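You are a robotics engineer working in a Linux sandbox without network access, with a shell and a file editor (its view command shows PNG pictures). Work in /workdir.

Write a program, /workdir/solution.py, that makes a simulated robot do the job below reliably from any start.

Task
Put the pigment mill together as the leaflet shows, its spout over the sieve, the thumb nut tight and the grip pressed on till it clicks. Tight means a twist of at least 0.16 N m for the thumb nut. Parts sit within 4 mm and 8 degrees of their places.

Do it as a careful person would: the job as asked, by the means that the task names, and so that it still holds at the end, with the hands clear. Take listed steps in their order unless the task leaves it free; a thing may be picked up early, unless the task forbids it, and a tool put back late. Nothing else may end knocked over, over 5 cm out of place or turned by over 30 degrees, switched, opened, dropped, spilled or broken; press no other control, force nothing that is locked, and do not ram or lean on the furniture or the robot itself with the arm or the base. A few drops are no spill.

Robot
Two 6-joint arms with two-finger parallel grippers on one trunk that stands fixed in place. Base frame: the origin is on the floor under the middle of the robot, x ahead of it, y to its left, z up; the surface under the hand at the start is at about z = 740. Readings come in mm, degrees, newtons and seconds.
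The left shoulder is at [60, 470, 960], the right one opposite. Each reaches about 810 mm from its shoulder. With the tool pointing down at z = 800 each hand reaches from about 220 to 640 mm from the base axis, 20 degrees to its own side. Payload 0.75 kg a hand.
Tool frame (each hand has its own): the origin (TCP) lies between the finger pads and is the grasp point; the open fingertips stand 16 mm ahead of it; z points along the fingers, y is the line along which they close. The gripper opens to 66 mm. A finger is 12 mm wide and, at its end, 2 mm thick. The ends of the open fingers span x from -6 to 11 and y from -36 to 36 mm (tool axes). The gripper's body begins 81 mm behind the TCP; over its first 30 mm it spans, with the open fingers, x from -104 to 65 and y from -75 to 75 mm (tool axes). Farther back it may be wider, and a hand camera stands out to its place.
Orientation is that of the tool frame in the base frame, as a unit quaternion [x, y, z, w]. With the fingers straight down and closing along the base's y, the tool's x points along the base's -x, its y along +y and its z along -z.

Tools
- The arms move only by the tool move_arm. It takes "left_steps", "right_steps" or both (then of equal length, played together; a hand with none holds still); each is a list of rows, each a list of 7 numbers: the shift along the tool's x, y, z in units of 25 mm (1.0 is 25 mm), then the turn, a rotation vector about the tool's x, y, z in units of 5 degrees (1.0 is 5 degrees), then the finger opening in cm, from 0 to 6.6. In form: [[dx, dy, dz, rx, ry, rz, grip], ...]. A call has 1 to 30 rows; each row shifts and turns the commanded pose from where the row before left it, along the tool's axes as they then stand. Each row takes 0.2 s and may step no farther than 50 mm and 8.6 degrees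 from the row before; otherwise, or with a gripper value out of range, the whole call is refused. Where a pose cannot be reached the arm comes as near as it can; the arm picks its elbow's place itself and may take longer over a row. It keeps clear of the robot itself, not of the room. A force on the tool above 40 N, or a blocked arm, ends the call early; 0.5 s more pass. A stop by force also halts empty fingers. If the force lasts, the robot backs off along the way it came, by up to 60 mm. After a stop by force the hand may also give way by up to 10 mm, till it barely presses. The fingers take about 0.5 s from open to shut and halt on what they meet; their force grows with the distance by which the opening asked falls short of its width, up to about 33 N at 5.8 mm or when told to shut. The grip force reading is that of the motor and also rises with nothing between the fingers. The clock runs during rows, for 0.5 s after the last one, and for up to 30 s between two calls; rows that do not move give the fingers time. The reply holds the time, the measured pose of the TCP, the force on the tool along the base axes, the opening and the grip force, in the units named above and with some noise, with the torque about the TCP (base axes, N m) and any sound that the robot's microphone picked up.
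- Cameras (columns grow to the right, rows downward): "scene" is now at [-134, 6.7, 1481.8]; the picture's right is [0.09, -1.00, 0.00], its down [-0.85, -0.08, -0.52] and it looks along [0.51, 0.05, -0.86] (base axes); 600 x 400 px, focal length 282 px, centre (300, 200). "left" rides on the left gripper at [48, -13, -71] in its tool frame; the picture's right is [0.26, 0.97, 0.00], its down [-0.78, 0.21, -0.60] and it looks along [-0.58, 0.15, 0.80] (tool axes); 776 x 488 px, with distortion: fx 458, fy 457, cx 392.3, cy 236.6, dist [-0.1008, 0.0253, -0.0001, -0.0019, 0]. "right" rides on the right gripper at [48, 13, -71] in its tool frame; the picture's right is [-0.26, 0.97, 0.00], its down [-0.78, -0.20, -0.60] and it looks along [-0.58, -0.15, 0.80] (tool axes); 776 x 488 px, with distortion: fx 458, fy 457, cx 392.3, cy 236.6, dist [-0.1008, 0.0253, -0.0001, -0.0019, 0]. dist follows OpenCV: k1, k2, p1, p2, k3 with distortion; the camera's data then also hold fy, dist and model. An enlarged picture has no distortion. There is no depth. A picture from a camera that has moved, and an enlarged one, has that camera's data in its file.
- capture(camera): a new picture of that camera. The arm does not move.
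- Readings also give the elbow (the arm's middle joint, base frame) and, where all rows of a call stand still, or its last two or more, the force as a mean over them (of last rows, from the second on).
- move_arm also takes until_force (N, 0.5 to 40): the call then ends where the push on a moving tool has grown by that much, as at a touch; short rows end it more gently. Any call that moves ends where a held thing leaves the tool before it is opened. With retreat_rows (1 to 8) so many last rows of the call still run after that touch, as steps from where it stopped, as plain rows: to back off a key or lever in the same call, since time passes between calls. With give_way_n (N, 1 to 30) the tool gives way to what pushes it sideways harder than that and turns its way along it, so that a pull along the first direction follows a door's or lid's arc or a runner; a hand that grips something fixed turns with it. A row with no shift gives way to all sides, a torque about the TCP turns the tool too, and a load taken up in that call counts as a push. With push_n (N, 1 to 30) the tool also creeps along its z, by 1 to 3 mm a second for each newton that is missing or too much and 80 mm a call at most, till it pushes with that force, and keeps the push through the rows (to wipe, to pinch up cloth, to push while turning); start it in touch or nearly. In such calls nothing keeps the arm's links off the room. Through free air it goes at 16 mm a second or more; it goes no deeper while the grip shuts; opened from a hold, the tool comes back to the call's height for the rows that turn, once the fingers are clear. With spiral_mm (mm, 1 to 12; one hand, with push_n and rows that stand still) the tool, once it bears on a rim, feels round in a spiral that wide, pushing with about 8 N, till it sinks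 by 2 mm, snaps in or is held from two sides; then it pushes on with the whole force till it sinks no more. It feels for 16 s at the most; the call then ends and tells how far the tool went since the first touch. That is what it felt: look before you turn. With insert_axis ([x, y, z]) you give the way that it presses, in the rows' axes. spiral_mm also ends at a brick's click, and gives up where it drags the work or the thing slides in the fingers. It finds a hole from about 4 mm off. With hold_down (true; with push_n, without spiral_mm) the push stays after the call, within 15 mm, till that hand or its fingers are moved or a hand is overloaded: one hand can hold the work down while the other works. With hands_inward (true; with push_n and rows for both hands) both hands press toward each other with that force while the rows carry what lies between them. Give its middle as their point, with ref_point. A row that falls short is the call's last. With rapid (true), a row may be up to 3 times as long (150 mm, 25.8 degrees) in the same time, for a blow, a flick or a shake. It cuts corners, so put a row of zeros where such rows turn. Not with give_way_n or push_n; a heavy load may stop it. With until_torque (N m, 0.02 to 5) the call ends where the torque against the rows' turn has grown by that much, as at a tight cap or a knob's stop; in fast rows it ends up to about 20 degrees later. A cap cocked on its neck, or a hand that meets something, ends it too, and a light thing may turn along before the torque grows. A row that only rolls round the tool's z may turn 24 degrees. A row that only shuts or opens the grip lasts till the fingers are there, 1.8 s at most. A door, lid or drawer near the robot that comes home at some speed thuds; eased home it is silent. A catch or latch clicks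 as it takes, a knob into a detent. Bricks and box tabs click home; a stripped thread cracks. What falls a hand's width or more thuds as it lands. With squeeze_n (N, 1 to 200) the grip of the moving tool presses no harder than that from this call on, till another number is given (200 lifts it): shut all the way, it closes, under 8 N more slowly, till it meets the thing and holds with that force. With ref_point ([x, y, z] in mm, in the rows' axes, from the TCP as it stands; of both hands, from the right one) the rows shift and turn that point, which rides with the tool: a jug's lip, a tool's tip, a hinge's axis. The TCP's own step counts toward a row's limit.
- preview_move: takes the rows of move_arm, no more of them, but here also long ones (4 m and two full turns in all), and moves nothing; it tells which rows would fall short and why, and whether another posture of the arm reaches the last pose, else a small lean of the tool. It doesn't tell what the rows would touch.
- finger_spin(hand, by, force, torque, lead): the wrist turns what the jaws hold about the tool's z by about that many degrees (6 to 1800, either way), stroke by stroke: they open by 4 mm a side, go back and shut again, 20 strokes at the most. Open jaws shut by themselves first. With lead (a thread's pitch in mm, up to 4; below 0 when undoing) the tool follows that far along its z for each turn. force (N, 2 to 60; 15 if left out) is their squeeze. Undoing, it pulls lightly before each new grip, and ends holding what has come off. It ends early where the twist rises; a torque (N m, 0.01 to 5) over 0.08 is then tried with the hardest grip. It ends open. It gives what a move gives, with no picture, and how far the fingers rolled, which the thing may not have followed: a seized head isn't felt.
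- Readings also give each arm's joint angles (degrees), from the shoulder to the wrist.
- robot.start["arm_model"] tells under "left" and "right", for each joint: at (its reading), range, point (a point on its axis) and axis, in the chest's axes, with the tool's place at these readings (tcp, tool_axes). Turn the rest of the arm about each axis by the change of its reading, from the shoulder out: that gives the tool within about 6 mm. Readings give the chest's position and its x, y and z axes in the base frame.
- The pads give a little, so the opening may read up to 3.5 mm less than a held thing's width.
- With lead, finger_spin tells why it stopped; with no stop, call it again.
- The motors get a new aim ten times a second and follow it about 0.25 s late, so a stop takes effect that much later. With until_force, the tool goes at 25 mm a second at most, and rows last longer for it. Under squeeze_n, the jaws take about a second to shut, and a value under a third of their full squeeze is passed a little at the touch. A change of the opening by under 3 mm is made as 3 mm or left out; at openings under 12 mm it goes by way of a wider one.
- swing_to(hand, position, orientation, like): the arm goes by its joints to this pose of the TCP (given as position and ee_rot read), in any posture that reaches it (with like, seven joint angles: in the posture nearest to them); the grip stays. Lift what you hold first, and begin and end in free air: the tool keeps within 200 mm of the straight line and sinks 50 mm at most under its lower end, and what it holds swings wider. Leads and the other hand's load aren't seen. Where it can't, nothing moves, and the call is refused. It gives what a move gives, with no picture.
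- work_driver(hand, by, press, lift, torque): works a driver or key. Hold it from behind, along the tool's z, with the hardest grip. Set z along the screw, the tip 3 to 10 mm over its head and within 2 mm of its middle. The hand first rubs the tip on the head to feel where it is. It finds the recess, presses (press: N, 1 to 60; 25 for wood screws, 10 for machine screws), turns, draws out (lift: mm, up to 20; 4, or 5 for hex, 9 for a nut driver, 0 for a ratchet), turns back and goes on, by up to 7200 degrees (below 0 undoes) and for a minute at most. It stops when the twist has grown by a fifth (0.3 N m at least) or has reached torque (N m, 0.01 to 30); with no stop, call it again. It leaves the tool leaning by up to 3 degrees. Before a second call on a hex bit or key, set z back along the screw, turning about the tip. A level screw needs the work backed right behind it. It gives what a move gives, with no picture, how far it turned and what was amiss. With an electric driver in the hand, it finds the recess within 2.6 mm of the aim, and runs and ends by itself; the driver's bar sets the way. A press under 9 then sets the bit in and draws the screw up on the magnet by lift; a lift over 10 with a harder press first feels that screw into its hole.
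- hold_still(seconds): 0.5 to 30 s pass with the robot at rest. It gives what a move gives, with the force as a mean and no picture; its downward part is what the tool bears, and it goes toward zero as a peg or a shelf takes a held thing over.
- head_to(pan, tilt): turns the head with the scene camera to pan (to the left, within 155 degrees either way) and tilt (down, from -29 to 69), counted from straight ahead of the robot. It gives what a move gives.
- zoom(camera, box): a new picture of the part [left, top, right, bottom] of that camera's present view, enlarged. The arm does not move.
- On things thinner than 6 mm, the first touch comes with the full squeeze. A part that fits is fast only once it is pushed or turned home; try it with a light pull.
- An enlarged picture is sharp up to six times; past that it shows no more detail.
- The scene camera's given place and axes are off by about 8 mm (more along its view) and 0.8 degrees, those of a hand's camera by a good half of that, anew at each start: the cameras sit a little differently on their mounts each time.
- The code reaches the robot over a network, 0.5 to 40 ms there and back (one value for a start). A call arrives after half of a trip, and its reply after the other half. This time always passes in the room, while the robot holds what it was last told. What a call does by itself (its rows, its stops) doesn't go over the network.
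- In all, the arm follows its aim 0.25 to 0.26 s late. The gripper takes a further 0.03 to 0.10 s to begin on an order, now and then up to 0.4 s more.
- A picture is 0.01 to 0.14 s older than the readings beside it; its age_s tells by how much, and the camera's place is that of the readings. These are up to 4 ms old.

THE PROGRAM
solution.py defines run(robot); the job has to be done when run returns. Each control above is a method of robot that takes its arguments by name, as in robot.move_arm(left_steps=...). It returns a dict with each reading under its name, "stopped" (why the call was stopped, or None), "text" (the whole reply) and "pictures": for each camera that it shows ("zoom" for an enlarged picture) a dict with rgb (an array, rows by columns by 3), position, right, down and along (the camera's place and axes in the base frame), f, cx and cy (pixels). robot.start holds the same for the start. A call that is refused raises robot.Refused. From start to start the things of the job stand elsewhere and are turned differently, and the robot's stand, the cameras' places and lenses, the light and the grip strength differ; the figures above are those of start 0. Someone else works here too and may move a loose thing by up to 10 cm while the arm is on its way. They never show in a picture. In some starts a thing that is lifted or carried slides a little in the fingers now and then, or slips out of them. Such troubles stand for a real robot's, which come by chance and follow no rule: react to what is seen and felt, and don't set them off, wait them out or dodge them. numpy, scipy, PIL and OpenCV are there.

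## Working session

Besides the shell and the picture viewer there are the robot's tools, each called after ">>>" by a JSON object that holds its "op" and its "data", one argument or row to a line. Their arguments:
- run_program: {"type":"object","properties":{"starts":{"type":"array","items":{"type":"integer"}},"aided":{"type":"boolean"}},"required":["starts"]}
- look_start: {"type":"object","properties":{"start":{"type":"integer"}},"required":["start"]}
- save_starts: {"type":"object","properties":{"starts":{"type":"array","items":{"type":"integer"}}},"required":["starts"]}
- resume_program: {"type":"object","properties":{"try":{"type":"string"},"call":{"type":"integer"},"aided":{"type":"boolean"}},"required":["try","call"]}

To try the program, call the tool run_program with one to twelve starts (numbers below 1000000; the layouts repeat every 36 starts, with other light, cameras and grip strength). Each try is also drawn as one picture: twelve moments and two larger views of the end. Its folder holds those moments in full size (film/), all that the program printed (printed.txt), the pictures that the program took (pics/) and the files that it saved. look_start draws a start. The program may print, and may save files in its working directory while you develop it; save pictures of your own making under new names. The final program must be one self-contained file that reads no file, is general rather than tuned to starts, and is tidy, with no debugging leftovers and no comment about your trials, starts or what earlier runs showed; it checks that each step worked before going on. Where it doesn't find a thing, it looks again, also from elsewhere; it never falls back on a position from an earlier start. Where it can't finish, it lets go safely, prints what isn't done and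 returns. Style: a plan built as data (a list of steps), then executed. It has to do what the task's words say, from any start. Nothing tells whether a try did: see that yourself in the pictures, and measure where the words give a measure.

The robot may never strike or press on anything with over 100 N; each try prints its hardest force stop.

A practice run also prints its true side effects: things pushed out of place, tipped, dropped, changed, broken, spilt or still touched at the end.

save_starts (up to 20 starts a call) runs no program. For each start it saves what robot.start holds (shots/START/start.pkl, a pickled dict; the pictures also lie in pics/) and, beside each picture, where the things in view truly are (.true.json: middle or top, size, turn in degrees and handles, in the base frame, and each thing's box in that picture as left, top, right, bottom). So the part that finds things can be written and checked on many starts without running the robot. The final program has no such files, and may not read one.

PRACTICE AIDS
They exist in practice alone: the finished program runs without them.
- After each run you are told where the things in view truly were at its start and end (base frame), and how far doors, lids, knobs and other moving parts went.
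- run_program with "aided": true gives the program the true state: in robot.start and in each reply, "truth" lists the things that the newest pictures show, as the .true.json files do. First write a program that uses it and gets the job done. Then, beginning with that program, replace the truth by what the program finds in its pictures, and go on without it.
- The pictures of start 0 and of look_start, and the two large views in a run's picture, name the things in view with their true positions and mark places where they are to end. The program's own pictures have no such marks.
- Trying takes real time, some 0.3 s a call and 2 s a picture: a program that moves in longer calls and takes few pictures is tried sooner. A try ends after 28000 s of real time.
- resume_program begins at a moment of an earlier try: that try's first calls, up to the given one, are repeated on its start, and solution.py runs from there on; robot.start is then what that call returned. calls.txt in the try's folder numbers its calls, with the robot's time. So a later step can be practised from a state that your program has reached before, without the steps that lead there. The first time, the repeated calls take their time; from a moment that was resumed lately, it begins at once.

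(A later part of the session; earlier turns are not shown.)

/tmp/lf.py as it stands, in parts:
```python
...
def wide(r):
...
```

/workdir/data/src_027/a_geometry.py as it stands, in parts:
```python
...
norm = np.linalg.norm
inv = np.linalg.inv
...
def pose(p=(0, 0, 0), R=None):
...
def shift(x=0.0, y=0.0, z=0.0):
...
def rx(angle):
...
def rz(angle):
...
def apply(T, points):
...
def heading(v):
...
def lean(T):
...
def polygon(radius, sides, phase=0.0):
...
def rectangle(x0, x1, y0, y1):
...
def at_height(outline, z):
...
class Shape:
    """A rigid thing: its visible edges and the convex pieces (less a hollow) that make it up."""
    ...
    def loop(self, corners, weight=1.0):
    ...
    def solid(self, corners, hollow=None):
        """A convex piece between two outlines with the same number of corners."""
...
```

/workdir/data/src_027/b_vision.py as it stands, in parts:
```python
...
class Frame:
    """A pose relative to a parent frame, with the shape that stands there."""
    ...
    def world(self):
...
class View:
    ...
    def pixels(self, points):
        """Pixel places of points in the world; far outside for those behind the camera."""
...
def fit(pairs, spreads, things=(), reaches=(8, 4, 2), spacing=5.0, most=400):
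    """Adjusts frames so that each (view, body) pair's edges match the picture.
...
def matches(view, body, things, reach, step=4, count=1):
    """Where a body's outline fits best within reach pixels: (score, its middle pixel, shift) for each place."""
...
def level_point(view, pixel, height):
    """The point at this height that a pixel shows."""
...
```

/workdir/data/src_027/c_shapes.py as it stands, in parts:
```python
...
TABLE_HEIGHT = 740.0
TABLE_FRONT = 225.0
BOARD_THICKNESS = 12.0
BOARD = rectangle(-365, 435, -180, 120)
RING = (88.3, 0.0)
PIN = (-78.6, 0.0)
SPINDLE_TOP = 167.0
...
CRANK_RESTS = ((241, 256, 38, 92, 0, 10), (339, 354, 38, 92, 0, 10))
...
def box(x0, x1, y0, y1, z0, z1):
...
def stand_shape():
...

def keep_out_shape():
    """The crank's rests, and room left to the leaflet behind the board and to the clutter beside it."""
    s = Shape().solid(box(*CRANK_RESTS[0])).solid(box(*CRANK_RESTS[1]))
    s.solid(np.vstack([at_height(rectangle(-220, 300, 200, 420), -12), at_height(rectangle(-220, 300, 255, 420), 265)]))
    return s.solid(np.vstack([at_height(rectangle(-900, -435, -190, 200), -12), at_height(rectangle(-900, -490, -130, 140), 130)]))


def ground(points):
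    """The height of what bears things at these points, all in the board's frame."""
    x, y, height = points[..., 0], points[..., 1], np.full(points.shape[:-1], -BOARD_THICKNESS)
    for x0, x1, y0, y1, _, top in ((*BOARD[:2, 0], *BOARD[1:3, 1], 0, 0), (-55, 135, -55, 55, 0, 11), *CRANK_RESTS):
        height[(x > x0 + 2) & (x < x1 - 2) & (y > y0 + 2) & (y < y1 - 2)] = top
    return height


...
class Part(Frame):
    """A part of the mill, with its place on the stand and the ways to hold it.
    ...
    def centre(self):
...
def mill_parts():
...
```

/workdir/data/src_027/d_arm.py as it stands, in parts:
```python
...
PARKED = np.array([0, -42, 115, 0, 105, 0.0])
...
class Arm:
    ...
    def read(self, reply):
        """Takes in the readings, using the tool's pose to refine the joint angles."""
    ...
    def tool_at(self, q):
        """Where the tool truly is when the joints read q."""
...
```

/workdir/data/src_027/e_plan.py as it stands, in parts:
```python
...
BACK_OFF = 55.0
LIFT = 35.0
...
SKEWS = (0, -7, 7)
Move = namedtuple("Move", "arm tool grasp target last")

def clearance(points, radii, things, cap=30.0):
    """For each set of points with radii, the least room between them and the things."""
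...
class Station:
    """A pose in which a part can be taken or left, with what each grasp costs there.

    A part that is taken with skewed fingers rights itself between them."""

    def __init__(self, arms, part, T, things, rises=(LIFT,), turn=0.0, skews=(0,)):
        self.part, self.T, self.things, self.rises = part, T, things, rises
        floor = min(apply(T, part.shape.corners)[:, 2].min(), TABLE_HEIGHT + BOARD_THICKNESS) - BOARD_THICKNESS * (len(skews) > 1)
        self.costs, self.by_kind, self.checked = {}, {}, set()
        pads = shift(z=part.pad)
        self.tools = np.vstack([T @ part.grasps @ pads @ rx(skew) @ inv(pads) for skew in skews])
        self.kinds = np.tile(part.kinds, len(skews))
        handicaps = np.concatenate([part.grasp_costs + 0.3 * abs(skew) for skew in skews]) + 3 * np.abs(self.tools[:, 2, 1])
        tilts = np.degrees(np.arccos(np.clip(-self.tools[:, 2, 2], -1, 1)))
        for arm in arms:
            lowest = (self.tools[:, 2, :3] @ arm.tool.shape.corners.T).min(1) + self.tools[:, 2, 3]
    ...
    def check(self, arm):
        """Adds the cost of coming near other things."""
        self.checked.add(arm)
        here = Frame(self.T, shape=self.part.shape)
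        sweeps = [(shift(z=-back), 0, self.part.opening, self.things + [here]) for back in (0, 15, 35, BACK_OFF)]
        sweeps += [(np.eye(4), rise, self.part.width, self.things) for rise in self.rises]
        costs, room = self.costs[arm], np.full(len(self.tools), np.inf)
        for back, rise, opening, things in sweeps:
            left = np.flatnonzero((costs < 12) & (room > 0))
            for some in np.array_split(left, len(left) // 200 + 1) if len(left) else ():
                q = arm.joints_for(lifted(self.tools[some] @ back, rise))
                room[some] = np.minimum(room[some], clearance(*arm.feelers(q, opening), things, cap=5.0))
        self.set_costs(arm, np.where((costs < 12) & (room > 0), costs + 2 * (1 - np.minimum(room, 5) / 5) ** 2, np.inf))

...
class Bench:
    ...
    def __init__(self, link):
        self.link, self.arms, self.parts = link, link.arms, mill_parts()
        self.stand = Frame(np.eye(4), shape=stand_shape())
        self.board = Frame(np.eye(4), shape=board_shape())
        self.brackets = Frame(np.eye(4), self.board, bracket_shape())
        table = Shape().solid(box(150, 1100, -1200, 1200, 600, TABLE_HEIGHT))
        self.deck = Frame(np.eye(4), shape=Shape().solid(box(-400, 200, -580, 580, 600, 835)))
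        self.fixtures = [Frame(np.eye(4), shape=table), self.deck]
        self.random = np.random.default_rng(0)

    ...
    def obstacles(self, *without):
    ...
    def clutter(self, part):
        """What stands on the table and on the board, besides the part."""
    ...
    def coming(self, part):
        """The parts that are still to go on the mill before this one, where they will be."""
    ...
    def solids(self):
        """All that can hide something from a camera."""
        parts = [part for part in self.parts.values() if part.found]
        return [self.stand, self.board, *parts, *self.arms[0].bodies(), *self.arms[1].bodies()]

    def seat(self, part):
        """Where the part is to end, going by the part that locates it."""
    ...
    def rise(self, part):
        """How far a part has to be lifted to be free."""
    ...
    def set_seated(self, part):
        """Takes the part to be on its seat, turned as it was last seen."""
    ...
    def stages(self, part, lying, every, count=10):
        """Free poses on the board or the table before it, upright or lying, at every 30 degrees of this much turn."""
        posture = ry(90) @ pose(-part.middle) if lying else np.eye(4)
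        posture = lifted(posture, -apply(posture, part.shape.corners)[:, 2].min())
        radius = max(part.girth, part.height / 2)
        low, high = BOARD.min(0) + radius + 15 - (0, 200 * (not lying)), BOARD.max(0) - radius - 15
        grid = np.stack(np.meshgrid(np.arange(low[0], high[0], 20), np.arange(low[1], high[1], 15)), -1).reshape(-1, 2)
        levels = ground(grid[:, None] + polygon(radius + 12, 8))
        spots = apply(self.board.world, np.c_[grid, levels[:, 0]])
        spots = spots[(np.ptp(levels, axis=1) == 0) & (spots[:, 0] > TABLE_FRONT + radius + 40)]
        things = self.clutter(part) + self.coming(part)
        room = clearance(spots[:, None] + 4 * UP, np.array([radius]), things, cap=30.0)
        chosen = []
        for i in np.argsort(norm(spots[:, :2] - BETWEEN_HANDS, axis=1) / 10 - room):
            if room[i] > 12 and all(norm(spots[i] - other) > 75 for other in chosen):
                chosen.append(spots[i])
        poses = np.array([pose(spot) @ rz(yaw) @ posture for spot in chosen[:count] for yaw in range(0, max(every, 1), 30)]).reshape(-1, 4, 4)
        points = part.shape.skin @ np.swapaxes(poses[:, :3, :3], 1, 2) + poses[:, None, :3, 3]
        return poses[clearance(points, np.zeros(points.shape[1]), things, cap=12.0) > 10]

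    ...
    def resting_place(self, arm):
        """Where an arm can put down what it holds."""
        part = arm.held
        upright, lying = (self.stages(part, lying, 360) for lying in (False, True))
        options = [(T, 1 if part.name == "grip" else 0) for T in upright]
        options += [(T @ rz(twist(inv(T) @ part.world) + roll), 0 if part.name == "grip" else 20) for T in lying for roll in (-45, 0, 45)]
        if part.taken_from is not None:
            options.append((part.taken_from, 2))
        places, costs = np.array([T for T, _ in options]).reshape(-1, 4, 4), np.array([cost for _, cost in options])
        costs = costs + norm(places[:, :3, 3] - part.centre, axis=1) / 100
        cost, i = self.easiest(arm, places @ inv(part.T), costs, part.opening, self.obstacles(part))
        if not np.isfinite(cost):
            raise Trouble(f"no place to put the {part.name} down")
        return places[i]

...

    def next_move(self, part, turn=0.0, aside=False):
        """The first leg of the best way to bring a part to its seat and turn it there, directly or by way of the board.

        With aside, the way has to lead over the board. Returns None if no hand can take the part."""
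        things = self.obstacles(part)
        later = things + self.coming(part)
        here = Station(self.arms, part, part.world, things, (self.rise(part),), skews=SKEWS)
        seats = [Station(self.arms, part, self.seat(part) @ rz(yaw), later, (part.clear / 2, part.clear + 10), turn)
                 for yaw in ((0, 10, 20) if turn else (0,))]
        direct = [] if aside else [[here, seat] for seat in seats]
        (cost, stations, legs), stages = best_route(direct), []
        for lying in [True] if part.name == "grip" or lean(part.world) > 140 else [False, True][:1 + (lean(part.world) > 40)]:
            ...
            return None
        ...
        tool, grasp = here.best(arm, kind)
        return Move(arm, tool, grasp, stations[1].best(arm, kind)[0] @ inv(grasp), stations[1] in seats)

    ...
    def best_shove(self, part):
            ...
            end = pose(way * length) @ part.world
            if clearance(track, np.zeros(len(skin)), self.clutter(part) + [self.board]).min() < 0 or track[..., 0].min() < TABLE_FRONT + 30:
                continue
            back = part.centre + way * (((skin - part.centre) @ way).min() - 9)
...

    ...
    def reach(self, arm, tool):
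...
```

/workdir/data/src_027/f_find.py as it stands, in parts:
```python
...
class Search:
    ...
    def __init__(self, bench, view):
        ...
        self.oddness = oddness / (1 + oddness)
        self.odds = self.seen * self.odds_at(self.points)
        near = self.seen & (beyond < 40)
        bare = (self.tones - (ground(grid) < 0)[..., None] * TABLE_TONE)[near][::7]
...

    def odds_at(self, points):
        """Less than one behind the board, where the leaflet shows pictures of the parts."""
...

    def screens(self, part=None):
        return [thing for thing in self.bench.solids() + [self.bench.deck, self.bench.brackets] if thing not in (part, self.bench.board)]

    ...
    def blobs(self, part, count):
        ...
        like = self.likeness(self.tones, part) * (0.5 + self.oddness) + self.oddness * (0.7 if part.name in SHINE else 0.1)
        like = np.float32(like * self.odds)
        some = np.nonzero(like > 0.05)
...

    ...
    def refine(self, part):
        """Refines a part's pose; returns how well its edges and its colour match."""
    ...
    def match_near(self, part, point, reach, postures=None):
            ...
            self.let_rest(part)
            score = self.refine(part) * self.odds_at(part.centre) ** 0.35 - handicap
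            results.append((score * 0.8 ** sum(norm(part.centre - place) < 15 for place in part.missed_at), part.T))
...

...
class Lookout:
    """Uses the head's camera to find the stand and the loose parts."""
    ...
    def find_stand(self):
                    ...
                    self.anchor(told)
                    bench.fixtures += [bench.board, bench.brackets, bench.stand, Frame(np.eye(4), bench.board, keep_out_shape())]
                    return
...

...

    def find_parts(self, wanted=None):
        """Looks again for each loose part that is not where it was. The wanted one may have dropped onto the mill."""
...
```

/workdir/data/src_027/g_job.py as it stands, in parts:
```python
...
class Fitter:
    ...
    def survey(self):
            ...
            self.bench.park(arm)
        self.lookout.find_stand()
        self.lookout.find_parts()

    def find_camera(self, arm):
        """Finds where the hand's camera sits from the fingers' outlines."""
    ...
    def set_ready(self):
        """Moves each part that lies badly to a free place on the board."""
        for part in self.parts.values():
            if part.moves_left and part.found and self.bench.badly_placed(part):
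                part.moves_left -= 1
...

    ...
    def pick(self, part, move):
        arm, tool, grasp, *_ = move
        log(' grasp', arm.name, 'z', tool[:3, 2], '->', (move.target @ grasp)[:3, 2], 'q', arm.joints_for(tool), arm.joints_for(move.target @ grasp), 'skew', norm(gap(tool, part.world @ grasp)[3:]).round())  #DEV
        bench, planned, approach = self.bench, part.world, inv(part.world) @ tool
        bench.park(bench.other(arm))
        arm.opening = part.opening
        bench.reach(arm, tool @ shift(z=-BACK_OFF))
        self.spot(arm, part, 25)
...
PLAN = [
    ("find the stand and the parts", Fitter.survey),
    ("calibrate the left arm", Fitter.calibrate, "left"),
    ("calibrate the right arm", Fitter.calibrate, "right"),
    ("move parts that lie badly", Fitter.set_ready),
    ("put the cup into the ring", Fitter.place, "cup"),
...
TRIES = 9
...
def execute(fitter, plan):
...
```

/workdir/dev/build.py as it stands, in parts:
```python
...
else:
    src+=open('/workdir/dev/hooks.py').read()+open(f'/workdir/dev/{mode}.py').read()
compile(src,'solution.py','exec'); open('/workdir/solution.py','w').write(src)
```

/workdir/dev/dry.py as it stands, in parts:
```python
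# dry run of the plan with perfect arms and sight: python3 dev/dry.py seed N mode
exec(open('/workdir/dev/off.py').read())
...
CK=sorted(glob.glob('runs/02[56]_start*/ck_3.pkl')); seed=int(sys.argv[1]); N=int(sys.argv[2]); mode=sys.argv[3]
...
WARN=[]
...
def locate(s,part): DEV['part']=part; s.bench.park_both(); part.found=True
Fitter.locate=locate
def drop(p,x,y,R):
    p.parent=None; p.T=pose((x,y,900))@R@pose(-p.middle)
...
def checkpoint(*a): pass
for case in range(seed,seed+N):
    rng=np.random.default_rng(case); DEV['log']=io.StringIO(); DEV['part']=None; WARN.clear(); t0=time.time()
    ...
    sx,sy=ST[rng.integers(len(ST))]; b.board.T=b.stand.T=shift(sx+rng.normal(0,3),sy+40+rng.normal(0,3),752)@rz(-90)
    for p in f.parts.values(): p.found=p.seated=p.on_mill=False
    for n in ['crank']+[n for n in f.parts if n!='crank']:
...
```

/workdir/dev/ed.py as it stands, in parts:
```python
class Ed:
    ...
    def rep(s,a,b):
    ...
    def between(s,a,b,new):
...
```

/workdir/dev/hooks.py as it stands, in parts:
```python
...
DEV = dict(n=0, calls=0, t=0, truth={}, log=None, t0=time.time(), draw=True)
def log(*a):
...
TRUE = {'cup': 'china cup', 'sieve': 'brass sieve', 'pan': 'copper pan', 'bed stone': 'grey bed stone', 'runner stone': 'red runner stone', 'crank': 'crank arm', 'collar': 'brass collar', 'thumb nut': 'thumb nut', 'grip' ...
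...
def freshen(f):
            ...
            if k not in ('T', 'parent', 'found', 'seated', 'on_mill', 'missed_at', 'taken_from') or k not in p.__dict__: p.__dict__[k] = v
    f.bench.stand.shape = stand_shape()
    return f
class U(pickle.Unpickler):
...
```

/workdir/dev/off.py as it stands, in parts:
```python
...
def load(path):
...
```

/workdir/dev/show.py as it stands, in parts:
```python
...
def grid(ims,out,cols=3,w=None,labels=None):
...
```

```bash
cd /workdir && cat dev/ed.py && python3 - <<'E'
import sys; sys.path.insert(0,'dev'); from ed import Ed
with Ed('src/c_shapes.py') as e:
    e.rep("TABLE_FRONT = 225.0\n","")
    e.rep("BOARD = rectangle(-365, 435, -180, 120)\n","BOARD = rectangle(-365, 435, -180, 120)\nTABLE_FRONT = -245.0\n")
    e.between("def keep_out_shape():","def ground(points):",'''def leaflet_shape(half_width=212.0):
    """The leaning leaflet with the room behind it, from the middle of its lower edge."""
    sheet = np.array([(-half_width, 0, 1), (half_width, 0, 1), (half_width, 150, 265), (-half_width, 150, 265)])
    return Shape().loop(sheet).solid(np.vstack([sheet, sheet * (1, 0, 1) + (0, 195, 0)]))


def keep_out_shape():
    """The crank's rests, and room left to the clutter beside the board."""
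    s = Shape().solid(box(*CRANK_RESTS[0])).solid(box(*CRANK_RESTS[1]))
    return s.solid(np.vstack([at_height(rectangle(-900, -435, -190, 200), -12), at_height(rectangle(-900, -490, -130, 140), 130)]))


''')
with Ed('src/e_plan.py') as e:
    e.rep("        table = Shape().solid(box(150","        self.leaflet = Frame(shift(50, 140, -BOARD_THICKNESS), self.board, leaflet_shape(290))\n        table = Shape().solid(box(150")
    e.rep("return [self.stand, self.board, *parts,","return [self.stand, self.board, self.leaflet, *parts,")
    e.rep('"""Free poses on the board or the table before it, upright','"""Free poses on the board, upright')
    e.rep("BOARD.min(0) + radius + 15 - (0, 200 * (not lying)), BOARD","BOARD.min(0) + radius + 15, BOARD")
    e.rep("""        levels = ground(grid[:, None] + polygon(radius + 12, 8))
        spots = apply(self.board.world, np.c_[grid, levels[:, 0]])
        spots = spots[(np.ptp(levels, axis=1) == 0) & (spots[:, 0] > TABLE_FRONT + radius + 40)]
""","""        spots = apply(self.board.world, at_height(grid, 0))
""")
    e.rep("""            if clearance(track, np.zeros(len(skin)), self.clutter(part) + [self.board]).min() < 0 or track[..., 0].min() < TABLE_FRONT + 30:
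""","""            if (clearance(track, np.zeros(len(skin)), self.clutter(part) + [self.board]).min() < 0
                    or apply(inv(self.board.world), track)[..., 1].min() < TABLE_FRONT + 30):
""")
with Ed('src/f_find.py') as e:
    e.rep("        self.odds = self.seen * self.odds_at(self.points)\n","")
    e.between("    def odds_at(self, points):","    def screens(self","")
    e.rep("np.float32(like * self.odds)","np.float32(like * self.seen)")
    e.rep("self.refine(part) * self.odds_at(part.centre) ** 0.35 - handicap","self.refine(part) - handicap")
    e.rep("bench.fixtures += [bench.board, bench.brackets, bench.stand, Frame(np.eye(4), bench.board, keep_out_shape())]","bench.fixtures += [bench.board, bench.brackets, bench.stand, bench.leaflet, Frame(np.eye(4), bench.board, keep_out_shape())]")
    e.rep("    def find_parts(self, wanted=None):",'''    def find_leaflet(self):
        """Finds where the leaflet stands. If it is not seen, the whole strip behind the board is left to it."""
        view, board, results = self.wide, self.bench.board, []
        leaflet = Frame(np.eye(4), board, leaflet_shape())
        for x, yaw in itertools.product((-50, 50, 150), range(-15, 16, 5)):
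            leaflet.T = shift(x, 160, -BOARD_THICKNESS) @ rz(yaw)
            foot = view.pixels(leaflet.world[:3, 3])
            for *_, offset in matches(view, leaflet, (), 20, step=2):
                leaflet.T[:3, 3] = apply(inv(board.world), level_point(view, foot + offset, TABLE_HEIGHT))
                results.append((fit([(view, leaflet)], {leaflet: (20, 20, 0.01, 0.01, 0.01, 4)}, (), (4, 3, 2))[0][0], leaflet.T))
        score, T = max(results, key=lambda result: result[0], default=(0, None))
        log('leaflet', np.sort([r[0] for r in results])[::-1][:21:3], T[:3, 3], heading(T[:3, 0]))  #DEV
        if score > 0.6:
            self.bench.leaflet.T, self.bench.leaflet.shape = T, leaflet.shape

    def find_parts(self, wanted=None):''')
with Ed('src/g_job.py') as e:
    e.rep("        self.lookout.find_stand()\n        self.lookout.find_parts()\n","        self.lookout.find_stand()\n        self.lookout.find_leaflet()\n        self.lookout.find_parts()\n")
    e.rep('''        """Moves each part that lies badly to a free place on the board."""
''','''        """Moves each part that lies badly to a free place on the board."""
        self.lookout.find_parts()
''')
E
cat > /tmp/lf2.py <<'E'
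exec(open('/tmp/lf.py').read().split("if __name__")[0])
for r in sorted(glob.glob('runs/027*')):
    f,T,v=wide(r[5:]); f.lookout.wide=v; f.bench.leaflet=Frame(np.eye(4),f.bench.board); t=time.time(); print(r,end=' '); f.lookout.find_leaflet()
print(time.time()-t)
E
python3 /tmp/lf2.py
```

```text
class Ed:
    def __init__(s,p): s.p='/workdir/'+p; s.s=open(s.p).read()
    def rep(s,a,b):
        assert s.s.count(a)==1,(s.s.count(a),a); s.s=s.s.replace(a,b); return s
    def between(s,a,b,new):
        assert s.s.count(a)==1,(s.s.count(a),a); i=s.s.index(a); j=len(s.s) if b is None else s.s.index(b,i+1); s.s=s.s[:i]+new+s.s[j:]; return s
    def __enter__(s): return s
    def __exit__(s,t,*a):
        if t is None: open(s.p,'w').write(s.s)
runs/027_start50 [0 0s 1] leaflet [0.96 0.96 0.96 0.59 0.58 0.28 0.25] [ 33.69 179.46 -11.99] -7.5644701039743065
runs/027_start51 [0 0s 1] leaflet [0.97 0.97 0.97 0.96 0.56 0.46 0.32] [ 42.22 165.98 -12.01] 6.103559683393276
runs/027_start52 [0 0s 2] leaflet [0.95 0.95 0.95 0.94 0.57 0.56 0.36] [ 53.27 143.59 -11.99] 1.0866075118893521
runs/027_start73 [0 0s 3] leaflet [0.96 0.96 0.96 0.96 0.95 0.95 0.53] [ 43.67 159.4  -12.  ] 2.5122748604270226
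runs/027_start77 [0 0s 3] leaflet [0.95 0.95 0.95 0.94 0.83 0.54 0.42] [ 68.01 161.94 -12.01] 3.73913790391769
runs/027_start80 [0 0s 4] leaflet [0.95 0.95 0.95 0.55 0.5  0.4  0.3 ] [ 88.71 173.34 -11.99] -6.010195232015895
runs/027_start81 [0 0s 4] leaflet [0.93 0.93 0.93 0.93 0.53 0.4  0.37] [ 48.32 177.68 -12.  ] 4.948584713759686
runs/027_start82 [0 0s 5] leaflet [0.98 0.97 0.97 0.97 0.59 0.37 0.31] [ 93.9  153.2  -11.99] 3.557174029016013
runs/027_start83 [0 0s 6] leaflet [0.95 0.95 0.95 0.57 0.54 0.38 0.32] [ 65.85 178.53 -11.99] -5.765366455142456
runs/027_start89 [0 0s 6] leaflet [0.97 0.97 0.97 0.97 0.6  0.59 0.28] [-39.77 171.01 -12.  ] -0.48057131968808386
0.13262391090393066
```

```bash
cd /workdir && python3 - <<'E'
import sys; sys.path.insert(0,'dev'); from ed import Ed
with Ed('src/e_plan.py') as e: e.rep("Frame(shift(50, 140, -BOARD_THICKNESS)","Frame(shift(25, 140, -BOARD_THICKNESS)")
with Ed('src/f_find.py') as e: e.rep("        if score > 0.6:\n            self.bench.leaflet.T","        if score > 0.7:\n            self.bench.leaflet.T")
with Ed('dev/hooks.py') as e:
    e.rep("    f.bench.stand.shape = stand_shape()\n","""    b = f.bench; b.stand.shape = stand_shape()
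    if not hasattr(b, 'leaflet'):
        b.leaflet = Frame(shift(50, 160, -12), b.board, leaflet_shape()); b.fixtures[-1:] = [b.leaflet, Frame(np.eye(4), b.board, keep_out_shape())]
""")
s=open('dev/dry.py').read()
head=s[:s.index("for case in range(seed,seed+N):")]
open('dev/dryhead.py','w').write(head)
open('dev/dry.py','w').write("exec(open('/workdir/dev/dryhead.py').read())\n"+s[len(head):].replace("    for p in f.parts.values(): p.found=p.seated","    b.leaflet.T=shift(rng.uniform(-40,100),rng.uniform(143,180),-12)@rz(rng.uniform(-7,7))\n    for p in f.parts.values(): p.found=p.seated"))
open('dev/moved.py','w').write('''# one step with the part moved by up to 10 cm: python3 dev/moved.py seed N x
exec(open('/workdir/dev/dryhead.py').read())
TR=[]
for p in sorted(glob.glob('data/survey/[0-9]*.pkl')): TR.append(pickle.load(open(p,'rb'))['truth'])
def setup(case):
    global f,b
    rng=np.random.default_rng(case); DEV['log']=io.StringIO(); DEV['part']=None; WARN.clear()
    f=load(CK[rng.integers(len(CK))]); b=f.bench; f.link.clicks=0
    for a in f.arms: a.trim=np.eye(4); a.q=PARKED.copy(); a.tool.T=a.tool_at(a.q)
    T=TR[rng.integers(len(TR))]; sx,sy,_=T['mill stand']['centre']; b.board.T=b.stand.T=shift(sx,sy+40,752)@rz(-90)
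    b.leaflet.T=shift(rng.uniform(-40,100),rng.uniform(143,180),-12)@rz(rng.uniform(-7,7))
    names=list(f.parts); k=rng.integers(9)
    for i,(n,p) in enumerate(f.parts.items()):
        t=T[TRUE[n]]; p.seated=p.on_mill=False; p.found=True; p.parent=None
        R=rz(t['yaw'])@(rx(85 if n=='grip' else 90) if t['tilt']>45 else np.eye(4))
        if n=='crank': drop(p,sx+65,sy-270,rz(-90))
        else: drop(p,*t['centre'][:2],R)
        if i<k: p.T=b.seat(p); b.set_seated(p)
    p=f.parts[names[k]]; c=p.centre; R=pose(R=p.T[:3,:3])
    for _ in range(200):
        a=rng.uniform(0,6.3); x,y=c[:2]+rng.uniform(40,100)*np.array([np.cos(a),np.sin(a)])
        e=drop(p,x,y,rz(rng.uniform(-30,30))@R)
        if e==0 and x>sx-245+p.girth and clearance(apply(p.T,p.shape.skin)[None],np.zeros(len(p.shape.skin)),[t for t in b.obstacles(p)[2:] if t is not b.board])[0]>10: break
    return k,p,(sx,sy)
if __name__=='__main__':
  for case in range(seed,seed+N):
    t0=time.time(); k,p,st=setup(case); info=f"{case} {st} {p.name} {p.centre.round()} rel {apply(inv(b.board.world),p.centre).round()} lean {lean(p.T):.0f} reach {min(norm(p.centre[:2]-(60,s)) for s in(-470,470)):.0f}"
    out=io.StringIO(); so=sys.stdout; sys.stdout=out; TRIES=1
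    execute(f,PLAN[4+k:5+k]); sys.stdout=so; L=DEV['log'].getvalue()
    print('OK' if 'put together' in out.getvalue() else 'FAIL',info,f'{time.time()-t0:.0f}s','routes',re.findall(r'\\] route .*? ([\\d.]+) \\[',L),'shoves',L.count('] shove'),*sorted(set(WARN)),*[l.split(') ',1)[-1][:80] for l in L.split('\\n') if 'TROUBLE' in l],flush=True)
''')
with Ed('dev/dryhead.py') as e: e.rep("Fitter.locate=locate\n","Fitter.locate=locate; Lookout.find_parts=lambda *a:None\n")
E
export OMP_NUM_THREADS=1 OPENBLAS_NUM_THREADS=1
(timeout 560 python3 dev/moved.py 0 200 x > /tmp/mv0.txt 2>&1 &) ; timeout 560 python3 dev/moved.py 1000 200 x > /tmp/mv1.txt 2>&1; cat /tmp/mv?.txt | cut -c1-4 | sort | uniq -c | sort -rn | cut -c1-10 | head -3;  grep -hc ^OK /tmp/mv?.txt; grep -hv "^OK.*shoves 0$" /tmp/mv?.txt | cut -c1-230
```

```text
    183 OK
     11 OK
     11 OK
143
126
FAIL 9 (524.0, -50.0) crank [ 676. -328.  758.] rel [318. 152.   6.] lean 0 reach 632 2s routes [] shoves 0 no hand can get at the crank 
FAIL 22 (524.0, 50.0) cup [ 751. -234.  757.] rel [324. 227.   5.] lean 0 reach 730 1s routes [] shoves 0 no hand can get at the cup 
FAIL 79 (524.0, 0.0) crank [ 673. -284.  758.] rel [324. 149.   6.] lean 0 reach 640 2s routes [] shoves 0 no hand can get at the crank 
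FAIL 101 (524.0, 0.0) crank [ 671. -312.  758.] rel [352. 147.   6.] lean 0 reach 631 2s routes [] shoves 0 no hand can get at the crank 
FAIL 1013 (474.0, 0.0) crank [ 625. -220.  758.] rel [260. 151.   6.] lean 0 reach 618 2s routes [] shoves 0 no hand can get at the crank 
FAIL 1061 (474.0, 0.0) crank [ 620. -309.  758.] rel [349. 146.   6.] lean 0 reach 583 4s routes [] shoves 0 no hand can get at the crank 
FAIL 1084 (474.0, 50.0) crank [ 625. -234.  758.] rel [324. 151.   6.] lean 0 reach 613 3s routes [] shoves 0 no hand can get at the crank 
```

```bash
cd /workdir && python3 - <<'E'
import sys; sys.path.insert(0,'dev'); from ed import Ed
with Ed('src/e_plan.py') as e:
    e.rep('Move = namedtuple("Move", "arm tool grasp target last")','Move = namedtuple("Move", "arm tool grasp opening target last")')
    e.rep('''    A part that is taken with skewed fingers rights itself between them."""

    def __init__(self, arms, part, T, things, rises=(LIFT,), turn=0.0, skews=(0,)):
        self.part, self.T, self.things, self.rises = part, T, things, rises
''','''    A part that is taken with skewed fingers rights itself between them. In a tight place, they are opened less."""

    def __init__(self, arms, part, T, things, rises=(LIFT,), turn=0.0, skews=(0,), tight=False):
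        self.part, self.T, self.things, self.rises = part, T, things, rises
        self.opening = min(part.opening, part.width + 7) if tight else part.opening
''')
    e.rep("0, self.part.opening, self.things + [here])","0, self.opening, self.things + [here])")
    e.rep("    def next_move(self, part, turn=0.0, aside=False):","    def next_move(self, part, turn=0.0, aside=False, tight=False):")
    e.rep("(self.rise(part),), skews=SKEWS)","(self.rise(part),), skews=SKEWS, tight=tight)")
    e.rep("        if not np.isfinite(cost):\n            return None\n","        if not np.isfinite(cost):\n            return None if tight else self.next_move(part, turn, aside, tight=True)\n")
    e.rep("return Move(arm, tool, grasp, stations[1]","return Move(arm, tool, grasp, here.opening, stations[1]")
with Ed('src/g_job.py') as e:
    e.rep("        arm, tool, grasp, *_ = move\n","        arm, tool, grasp, opening, *_ = move\n")
    e.rep("        arm.opening = part.opening\n        bench.reach(arm, tool @ shift(z=-BACK_OFF))","        arm.opening = opening\n        bench.reach(arm, tool @ shift(z=-BACK_OFF))")
E
export OMP_NUM_THREADS=1 OPENBLAS_NUM_THREADS=1
for c in 9 79 101 1013 1061 1084; do python3 dev/moved.py $c 1 x; done | cut -c1-200
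(timeout 480 python3 dev/dry.py 300 20 far > /tmp/d0.txt 2>&1 &) ; timeout 480 python3 dev/dry.py 400 20 far > /tmp/d1.txt 2>&1; cat /tmp/d0.txt /tmp/d1.txt | cut -c1-250
```

```text
FAIL 9 (524.0, -50.0) crank [ 676. -328.  758.] rel [318. 152.   6.] lean 0 reach 632 2s routes [] shoves 0 no hand can get at the crank 
OK 79 (524.0, 0.0) crank [ 673. -284.  758.] rel [324. 149.   6.] lean 0 reach 640 5s routes ['11.3', '2.18'] shoves 0
FAIL 101 (524.0, 0.0) crank [ 671. -312.  758.] rel [352. 147.   6.] lean 0 reach 631 3s routes [] shoves 0 no hand can get at the crank 
OK 1013 (474.0, 0.0) crank [ 625. -220.  758.] rel [260. 151.   6.] lean 0 reach 618 3s routes ['14.57', '1.44'] shoves 0
FAIL 1061 (474.0, 0.0) crank [ 620. -309.  758.] rel [349. 146.   6.] lean 0 reach 583 4s routes [] shoves 0 no hand can get at the crank 
OK 1084 (474.0, 50.0) crank [ 625. -234.  758.] rel [324. 151.   6.] lean 0 reach 613 3s routes ['13.48', '0.48'] shoves 0
300 (574, 100) 33s routes 12 shoves 0 OK
301 (574, 0) 47s routes 11 shoves 0 OK
302 (574, 150) 48s routes 13 shoves 1 OK
303 (574, -100) 32s routes 14 shoves 0 FAIL
     [0 0s 151] TROUBLE place (, 'pan') the pan could not be brought into a good grip  [([617.0, 177.0, 763.0], 0), ([576.0, -260.0, 765.0], 85)]
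     [0 0s 160] TROUBLE place (, 'pan') the pan could not be brought into a good grip  [([617.0, 177.0, 763.0], 0), ([576.0, -260.0, 765.0], 85)]
304 (574, 50) 60s routes 13 shoves 0 OK
305 (574, 150) 40s routes 13 shoves 1 OK
306 (574, -200) 51s routes 12 shoves 0 OK
307 (574, 100) 35s routes 12 shoves 0 OK
308 (574, 100) 32s routes 12 shoves 0 OK
309 (574, -100) 37s routes 14 shoves 0 FAIL
     [0 0s 408] TROUBLE place (, 'pan') the pan could not be brought into a good grip  [([636.0, 239.0, 763.0], 0), ([562.0, -420.0, 765.0], 85)]
     [0 0s 416] TROUBLE place (, 'pan') the pan could not be brought into a good grip  [([636.0, 239.0, 763.0], 0), ([562.0, -420.0, 765.0], 85)]
310 (574, 50) 23s routes 12 shoves 0 OK
400 (574, -150) 24s routes 14 shoves 0 FAIL
     [0 0s 20] TROUBLE place (, 'pan') the pan could not be brought into a good grip  [([614.0, 176.0, 763.0], 0), ([520.0, -352.0, 765.0], 85)]
     [0 0s 24] TROUBLE place (, 'pan') the pan could not be brought into a good grip  [([614.0, 176.0, 763.0], 0), ([520.0, -352.0, 765.0], 85)]
401 (574, 100) 39s routes 12 shoves 0 OK
402 (574, -100) 63s routes 14 shoves 0 FAIL
     [0 0s 105] TROUBLE place (, 'pan') the pan could not be brought into a good grip  [([611.0, 240.0, 763.0], 0), ([480.0, -325.0, 765.0], 85)]
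     [0 0s 126] TROUBLE place (, 'pan') the pan could not be brought into a good grip  [([611.0, 240.0, 763.0], 0), ([480.0, -325.0, 765.0], 85)]
403 (574, -150) 45s routes 15 shoves 0 FAIL
     [0 0s 163] TROUBLE place (, 'pan') the pan could not be brought into a good grip  [([605.0, 146.0, 763.0], 0), ([365.0, -297.0, 753.0], 85)]
     [0 0s 171] TROUBLE place (, 'pan') the pan could not be brought into a good grip  [([605.0, 146.0, 763.0], 0), ([365.0, -297.0, 753.0], 85)]
404 (574, -50) 22s routes 18 shoves 0 FAIL
     [0 0s 191] TROUBLE place (, 'crank') the crank could not be brought into a good grip  [([639.0, -320.0, 780.0], 0), ([387.0, -483.0, 753.0], 85)]
     [0 0s 193] TROUBLE place (, 'crank') the crank could not be brought into a good grip  [([639.0, -320.0, 780.0], 0), ([387.0, -483.0, 753.0], 85)]
405 (524, -200) 42s routes 11 shoves 0 OK
406 (574, -200) 51s routes 11 shoves 0 OK
407 (574, -150) 46s routes 12 shoves 0 OK
408 (574, 50) 39s routes 12 shoves 0 OK
409 (574, -50) 24s routes 10 shoves 0 OK
410 (574, 0) 20s routes 17 shoves 0 FAIL
     [0 0s 412] TROUBLE place (, 'crank') the crank could not be brought into a good grip  [([639.0, -270.0, 780.0], 0), ([466.0, -191.0, 765.0], 85)]
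     [0 0s 415] TROUBLE place (, 'crank') the crank could not be brought into a good grip  [([639.0, -270.0, 780.0], 0), ([466.0, -191.0, 765.0], 85)]
411 (574, -150) 46s routes 15 shoves 0 FAIL
```

```bash
cd /workdir && grep -h "route \(crank\|pan\)" /tmp/dry410.txt /tmp/dry404.txt /tmp/dry303.txt /tmp/dry301.txt /tmp/dry304.txt /tmp/dry409.txt | cut -c1-200 | awk 'NR<=60' ; grep -h -A1 "route \(crank\|pan\)" runs/027_start73/log.txt runs/024_start37/log.txt runs/024_start41/log.txt | cut -c1-250
```

```text
[0 0s 404] route pan 4.36 [(4.36, 'left')] [[628.0, 341.0, 752.0], [574.0, 43.0, 822.0]]
[0 0s 410] route crank 3.58 [(3.58, 'right')] [[639.0, -270.0, 762.0], [428.0, -266.0, 752.0]]
[0 0s 410] route crank 0.0 [(0.0, 'right')] [[428.0, -266.0, 752.0], [428.0, -266.0, 752.0]]
[0 0s 411] route crank 0.0 [(0.0, 'right')] [[428.0, -266.0, 752.0], [428.0, -266.0, 752.0]]
[0 0s 411] route crank 0.0 [(0.0, 'right')] [[428.0, -266.0, 752.0], [428.0, -266.0, 752.0]]
[0 0s 412] route crank 0.0 [(0.0, 'right')] [[428.0, -266.0, 752.0], [428.0, -266.0, 752.0]]
[0 0s 412] route crank 0.0 [(0.0, 'right')] [[428.0, -266.0, 752.0], [428.0, -266.0, 752.0]]
[0 0s 412] route crank 0.0 [(0.0, 'right')] [[428.0, -266.0, 752.0], [428.0, -266.0, 752.0]]
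[0 0s 413] route crank 0.0 [(0.0, 'right')] [[428.0, -266.0, 752.0], [428.0, -266.0, 752.0]]
[0 0s 413] route crank 0.0 [(0.0, 'right')] [[428.0, -266.0, 752.0], [428.0, -266.0, 752.0]]
[0 0s 414] route crank 0.0 [(0.0, 'right')] [[428.0, -266.0, 752.0], [428.0, -266.0, 752.0]]
[0 0s 414] route crank 0.0 [(0.0, 'right')] [[428.0, -266.0, 752.0], [428.0, -266.0, 752.0]]
[0 0s 414] route crank 0.0 [(0.0, 'right')] [[428.0, -266.0, 752.0], [428.0, -266.0, 752.0]]
[0 0s 184] route pan 5.4 [(5.4, 'left')] [[617.0, 189.0, 752.0], [572.0, -9.0, 822.0]]
[0 0s 189] route crank 3.36 [(3.36, 'right')] [[639.0, -320.0, 762.0], [426.0, -158.0, 752.0]]
[0 0s 190] route crank 0.0 [(0.0, 'right')] [[426.0, -158.0, 752.0], [426.0, -158.0, 752.0]]
[0 0s 190] route crank 0.0 [(0.0, 'right')] [[426.0, -158.0, 752.0], [426.0, -158.0, 752.0]]
[0 0s 191] route crank 0.0 [(0.0, 'right')] [[426.0, -158.0, 752.0], [426.0, -158.0, 752.0]]
[0 0s 191] route crank 0.0 [(0.0, 'right')] [[426.0, -158.0, 752.0], [426.0, -158.0, 752.0]]
[0 0s 191] route crank 0.0 [(0.0, 'right')] [[426.0, -158.0, 752.0], [426.0, -158.0, 752.0]]
[0 0s 192] route crank 0.0 [(0.0, 'right')] [[426.0, -158.0, 752.0], [426.0, -158.0, 752.0]]
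[0 0s 192] route crank 0.0 [(0.0, 'right')] [[426.0, -158.0, 752.0], [426.0, -158.0, 752.0]]
[0 0s 192] route crank 0.0 [(0.0, 'right')] [[426.0, -158.0, 752.0], [426.0, -158.0, 752.0]]
[0 0s 193] route crank 0.0 [(0.0, 'right')] [[426.0, -158.0, 752.0], [426.0, -158.0, 752.0]]
[0 0s 193] route crank 0.0 [(0.0, 'right')] [[426.0, -158.0, 752.0], [426.0, -158.0, 752.0]]
[0 0s 193] route crank 0.0 [(0.0, 'right')] [[426.0, -158.0, 752.0], [426.0, -158.0, 752.0]]
[0 0s 143] route pan 3.07 [(3.07, 'left')] [[617.0, 177.0, 752.0], [595.0, 95.0, 752.0]]
[0 0s 145] route pan 2.63 [(2.63, 'left')] [[595.0, 95.0, 752.0], [625.0, 175.0, 752.0]]
[0 0s 147] route pan 2.63 [(2.63, 'left')] [[625.0, 175.0, 752.0], [595.0, 95.0, 752.0]]
[0 0s 148] route pan 2.63 [(2.63, 'left')] [[595.0, 95.0, 752.0], [625.0, 175.0, 752.0]]
[0 0s 149] route pan 2.63 [(2.63, 'left')] [[625.0, 175.0, 752.0], [595.0, 95.0, 752.0]]
[0 0s 151] route pan 2.63 [(2.63, 'left')] [[595.0, 95.0, 752.0], [625.0, 175.0, 752.0]]
[0 0s 152] route pan 2.63 [(2.63, 'left')] [[625.0, 175.0, 752.0], [595.0, 95.0, 752.0]]
[0 0s 154] route pan 2.63 [(2.63, 'left')] [[595.0, 95.0, 752.0], [625.0, 175.0, 752.0]]
[0 0s 155] route pan 2.63 [(2.63, 'left')] [[625.0, 175.0, 752.0], [595.0, 95.0, 752.0]]
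[0 0s 157] route pan 2.63 [(2.63, 'left')] [[595.0, 95.0, 752.0], [625.0, 175.0, 752.0]]
[0 0s 158] route pan 2.63 [(2.63, 'left')] [[625.0, 175.0, 752.0], [595.0, 95.0, 752.0]]
[0 0s 160] route pan 2.63 [(2.63, 'left')] [[595.0, 95.0, 752.0], [625.0, 175.0, 752.0]]
[0 0s 61] route pan 4.66 [(4.66, 'left')] [[631.0, 237.0, 752.0], [569.0, 34.0, 822.0]]
[0 0s 67] route crank 14.24 [(4.02, 'right'), (6.22, 'left')] [[639.0, -270.0, 762.0], [423.0, -74.0, 752.0], [569.0, 34.0, 883.0]]
[0 0s 68] route crank 6.22 [(6.22, 'left')] [[423.0, -74.0, 752.0], [569.0, 34.0, 883.0]]
[0 0s 197] route pan 7.87 [(1.04, 'left'), (2.83, 'left')] [[638.0, 321.0, 752.0], [460.0, 367.0, 752.0], [573.0, 90.0, 822.0]]
[0 0s 198] route pan 2.83 [(2.83, 'left')] [[460.0, 367.0, 752.0], [573.0, 90.0, 822.0]]
[0 0s 206] route crank 13.18 [(5.84, 'right'), (3.34, 'left')] [[639.0, -220.0, 762.0], [427.0, -79.0, 752.0], [573.0, 90.0, 883.0]]
[0 0s 206] route crank 3.34 [(3.34, 'left')] [[427.0, -79.0, 752.0], [573.0, 90.0, 883.0]]
[0 0s 383] route pan 5.21 [(5.21, 'left')] [[623.0, 286.0, 752.0], [572.0, -10.0, 822.0]]
[0 0s 388] route crank 8.92 [(8.92, 'right')] [[639.0, -320.0, 762.0], [572.0, -10.0, 883.0]]
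[215 326s 545] route pan 5.17 [(5.17, 'left')] [[615.0, 325.0, 752.0], [571.0, 45.0, 822.0]]
[215 326s 545]  grasp left z [ 0.42 -0.44 -0.79] -> [ 0.42 -0.44 -0.79] q [  3.9   50.22  75.43  44.63  34.55 -75.09] [ 34.41  52.17  56.32  10.08  35.22 -17.01] skew 0.0
--
[384 547s 834] route crank 14.57 [(3.31, 'right'), (7.26, 'left')] [[636.0, -265.0, 762.0], [344.0, -4.0, 740.0], [571.0, 45.0, 883.0]]
[384 547s 834]  grasp right z [ 0.12  0.39 -0.91] -> [ 0.    0.38 -0.92] q [12.83 56.05 56.67 22.96 55.12 92.17] [ 54.28  42.95  88.24  22.2   30.67 126.23] skew 7.0
--
[400 580s 871] route crank 7.25 [(7.25, 'left')] [[344.0, -3.0, 740.0], [571.0, 45.0, 883.0]]
[400 580s 871]  grasp left z [-0.   -0.71 -0.71] -> [ 0.01 -0.71 -0.71] q [49.62 44.81 97.13 85.59 28.05 63.43] [ 29.65  58.34  37.14  40.12  65.43 111.01] skew 0.0
--
[165 261s 349] route pan 5.13 [(np.float64(5.13), 'left')] [array([621.29, 311.08, 751.29]), array([574.88,  30.99, 822.1 ])]
[165 261s 349]  grasp left z [ 0.42 -0.44 -0.79] -> [ 0.42 -0.44 -0.79] q [  3.85  50.09  75.71  44.63  34.38 -75.15] [ 34.37  52.04  56.58   9.99  35.07 -16.84] skew 0.0
--
[313 473s 710] route crank 14.23 [(np.float64(3.96), 'right'), (np.float64(6.27), 'left')] [array([ 638.58, -279.3 ,  761.74]), array([427.63, -77.45, 752.01]), array([575.28,  30.92, 883.1 ])]
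[313 473s 710]  grasp right z [ 0.12  0.27 -0.95] -> [-0.22  0.13 -0.97] q [ 15.88  56.77  53.15  13.16  57.18 -79.99] [  43.6    54.88   58.56   12.91   69.27 -111.52] skew 7.0
--
[328 502s 749] route crank 5.96 [(np.float64(5.96), 'left')] [array([428.45, -77.76, 752.01]), array([575.28,  30.92, 883.1 ])]
[328 502s 750]  grasp left z [ 0.61 -0.35 -0.71] -> [ 0.   -0.71 -0.71] q [ 63.77  55.45  70.1  -61.7   26.74 -95.73] [ 29.61  58.32  37.19  40.11  65.53 110.86] skew 0.0
--
[164 264s 349] route pan 9.03 [(np.float64(2.15), 'left'), (np.float64(2.89), 'left')] [array([681.03, 349.67, 751.24]), array([611.6 , 329.54, 751.98]), array([579.01,  91.91, 822.1 ])]
[164 264s 349]  grasp left z [ 0.22  0.13 -0.97] -> [ 0.05  0.25 -0.97] q [  11.     54.6    58.83  -11.44   55.08 -134.  ] [ 20.99  47.7   72.61 -16.65  62.49 -72.75] skew 0.0
--
[178 294s 390] route pan 2.89 [(np.float64(2.89), 'left')] [array([612.96, 328.51, 751.98]), array([579.01,  91.91, 822.1 ])]
[178 294s 390]  grasp left z [ 0.32 -0.39 -0.87] -> [ 0.49  0.08 -0.87] q [  3.29  50.54  71.55  34.03  41.64 109.75] [  40.84   44.8    67.84  -29.49   50.45 -114.03] skew 0.0
--
[333 533s 790] route crank 14.02 [(np.float64(6.08), 'right'), (np.float64(3.94), 'left')] [array([ 645.14, -218.27,  761.59]), array([432.32,   2.53, 751.93]), array([579.53,  91.86, 883.09])]
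[333 533s 790]  grasp right z [ 0.12  0.51 -0.85] -> [ 0.    0.5  -0.87] q [ 15.41  62.02  46.92  30.23  60.67 -86.32] [ 45.48  51.1   70.82  30.41  42.31 -65.08] skew 7.0
--
[348 562s 825] route crank 3.94 [(np.float64(3.94), 'left')] [array([432.72,   3.98, 751.93]), array([579.53,  91.86, 883.09])]
[348 562s 825]  grasp left z [-0.   -0.61 -0.79] -> [-0.   -0.61 -0.79] q [42.57 48.73 79.68 51.19 35.39 93.71] [ 25.93  53.16  43.35  36.18  69.49 106.42] skew 0.0
```

```bash
cd /workdir && cat > /tmp/ck.py <<'E'
import sys; sys.argv=['x','0','1','x']
exec(open('/workdir/dev/dryhead.py').read())
CK=sorted(glob.glob('runs/02[567]_start*/ck_3.pkl'))[::3]
def variant(name,holds):
    p=mill_parts()[name]
    return Part(name,p.shape,p.mass,p.seat[:3,3],p.base,p.symmetry,p.play,p.entry,p.clear,p.width,holds)
V={'now':[((0,0,9.5),(0,180),12)],'+10':[((10,0,9.5),(0,180),12)],'-10':[((-10,0,9.5),(0,180),12)],'+10p14':[((10,0,9.5),(0,180),14)],'p14':[((0,0,9.5),(0,180),14)]}
for st in ((574,0),(574,-50),(574,-100),(574,50)):
  for k,h in V.items():
    out=[]
    for ck in CK:
        f=load(ck); b=f.bench; b.board.T=b.stand.T=shift(st[0],st[1]+40,752)@rz(-90)
        for a in f.arms: a.trim=np.eye(4)
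        for p in f.parts.values(): p.found=p.seated=False
        p=variant('crank',h); f.parts['crank']=p
        s=Station(b.arms,p,b.seat(p),b.obstacles(p)+b.coming(p),(p.clear/2,p.clear+10))
        for a in f.arms: s.check(a)
        a=min(f.arms,key=lambda a:s.costs[a].min()); i=s.costs[a].argmin()
        out.append(f"{s.costs[a][i]:4.1f}{a.name[0]}{np.degrees(np.arccos(-s.tools[i,2,2])):2.0f}")
    print(st,f'{k:7}',*out)
E
python3 /tmp/ck.py
```

```text
(574, 0) now      3.8l45  infl135  infl135  4.7l45  infl135  5.2l45  5.2l45  4.2l45  infl135  3.0l45  3.4l45
(574, 0) +10      3.8r68  infl135  infl135  infl135  infl135  infl135  infl135  5.9l45  8.4r75  3.7l45  4.3l45
(574, 0) -10      2.4l52  3.3l52  3.3l52  2.7l52  3.5l52  2.8l52  2.8l52  2.5l52  3.5l52  2.0l52  2.2l52
(574, 0) +10p14   3.5r68  infl135  infl135  infl135  infl135  infl135  infl135  5.5l45  7.8r75  3.4l45  4.0l45
(574, 0) p14      3.6l45  infl135  infl135  4.4l45  infl135  4.8l45  4.9l45  4.0l45  infl135  2.8l45  3.2l45
(574, -50) now      1.9r68  4.2r68  4.0r68  4.0r68  3.5r68  3.7r68  3.8r68  3.4r68  3.2r68  4.0r68  2.2r68
(574, -50) +10      1.8r68  3.3r68  3.2r68  3.2r68  2.9r68  3.0r68  3.1r68  2.8r68  2.6r68  3.2r68  2.0r68
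(574, -50) -10      2.1r68  5.3r68  5.1r68  5.2r68  4.4r68  4.6r68  4.8r68  4.3r68  3.9r68  4.6l52  2.6r68
(574, -50) +10p14   1.7r68  3.1r68  3.0r68  3.0r68  2.7r68  2.8r68  2.9r68  2.6r68  2.4r68  3.0r68  1.9r68
(574, -50) p14      1.8r68  3.8r68  3.7r68  3.8r68  3.3r68  3.4r68  3.5r68  3.2r68  2.9r68  3.8r68  2.1r68
(574, -100) now      1.4r60  2.0r68  1.9r68  1.9r68  1.9r68  1.9r68  1.9r68  1.8r68  1.8r68  1.9r68  1.5r60
(574, -100) +10      1.3r52  1.8r68  1.8r68  1.8r68  1.7r60  1.8r68  1.8r68  1.7r60  1.6r60  1.8r68  1.4r60
(574, -100) -10      1.4r60  2.1r68  2.1r68  2.1r68  2.0r68  2.0r68  2.0r68  1.9r68  1.9r68  2.1r68  1.6r60
(574, -100) +10p14   1.1r52  1.7r60  1.6r60  1.7r60  1.6r60  1.6r60  1.6r60  1.5r60  1.5r60  1.6r60  1.3r60
(574, -100) p14      1.2r52  1.8r68  1.8r68  1.8r68  1.7r60  1.8r68  1.8r68  1.7r60  1.6r60  1.8r68  1.4r60
(574, 50) now      1.7l45  2.5l45  2.4l45  2.0l45  2.6l45  2.0l45  2.0l45  1.8l45  2.6l45  1.4l45  1.5l45
(574, 50) +10      1.9l45  2.8l45  2.8l45  2.2l45  3.0l45  2.3l45  2.3l45  2.1l45  3.0l45  1.6l45  1.8l45
(574, 50) -10      1.4l52  1.9l52  1.8l52  1.6l52  1.9l52  1.6l52  1.6l52  1.5l52  1.9l52  1.3l45  1.4l45
(574, 50) +10p14   1.7l45  2.6l45  2.6l45  2.0l45  2.8l45  2.1l45  2.1l45  1.9l45  2.8l45  1.4l45  1.6l45
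(574, 50) p14      1.5l45  2.2l45  2.2l45  1.8l45  2.4l45  1.8l45  1.8l45  1.6l45  2.3l45  1.2l45  1.3l45
```

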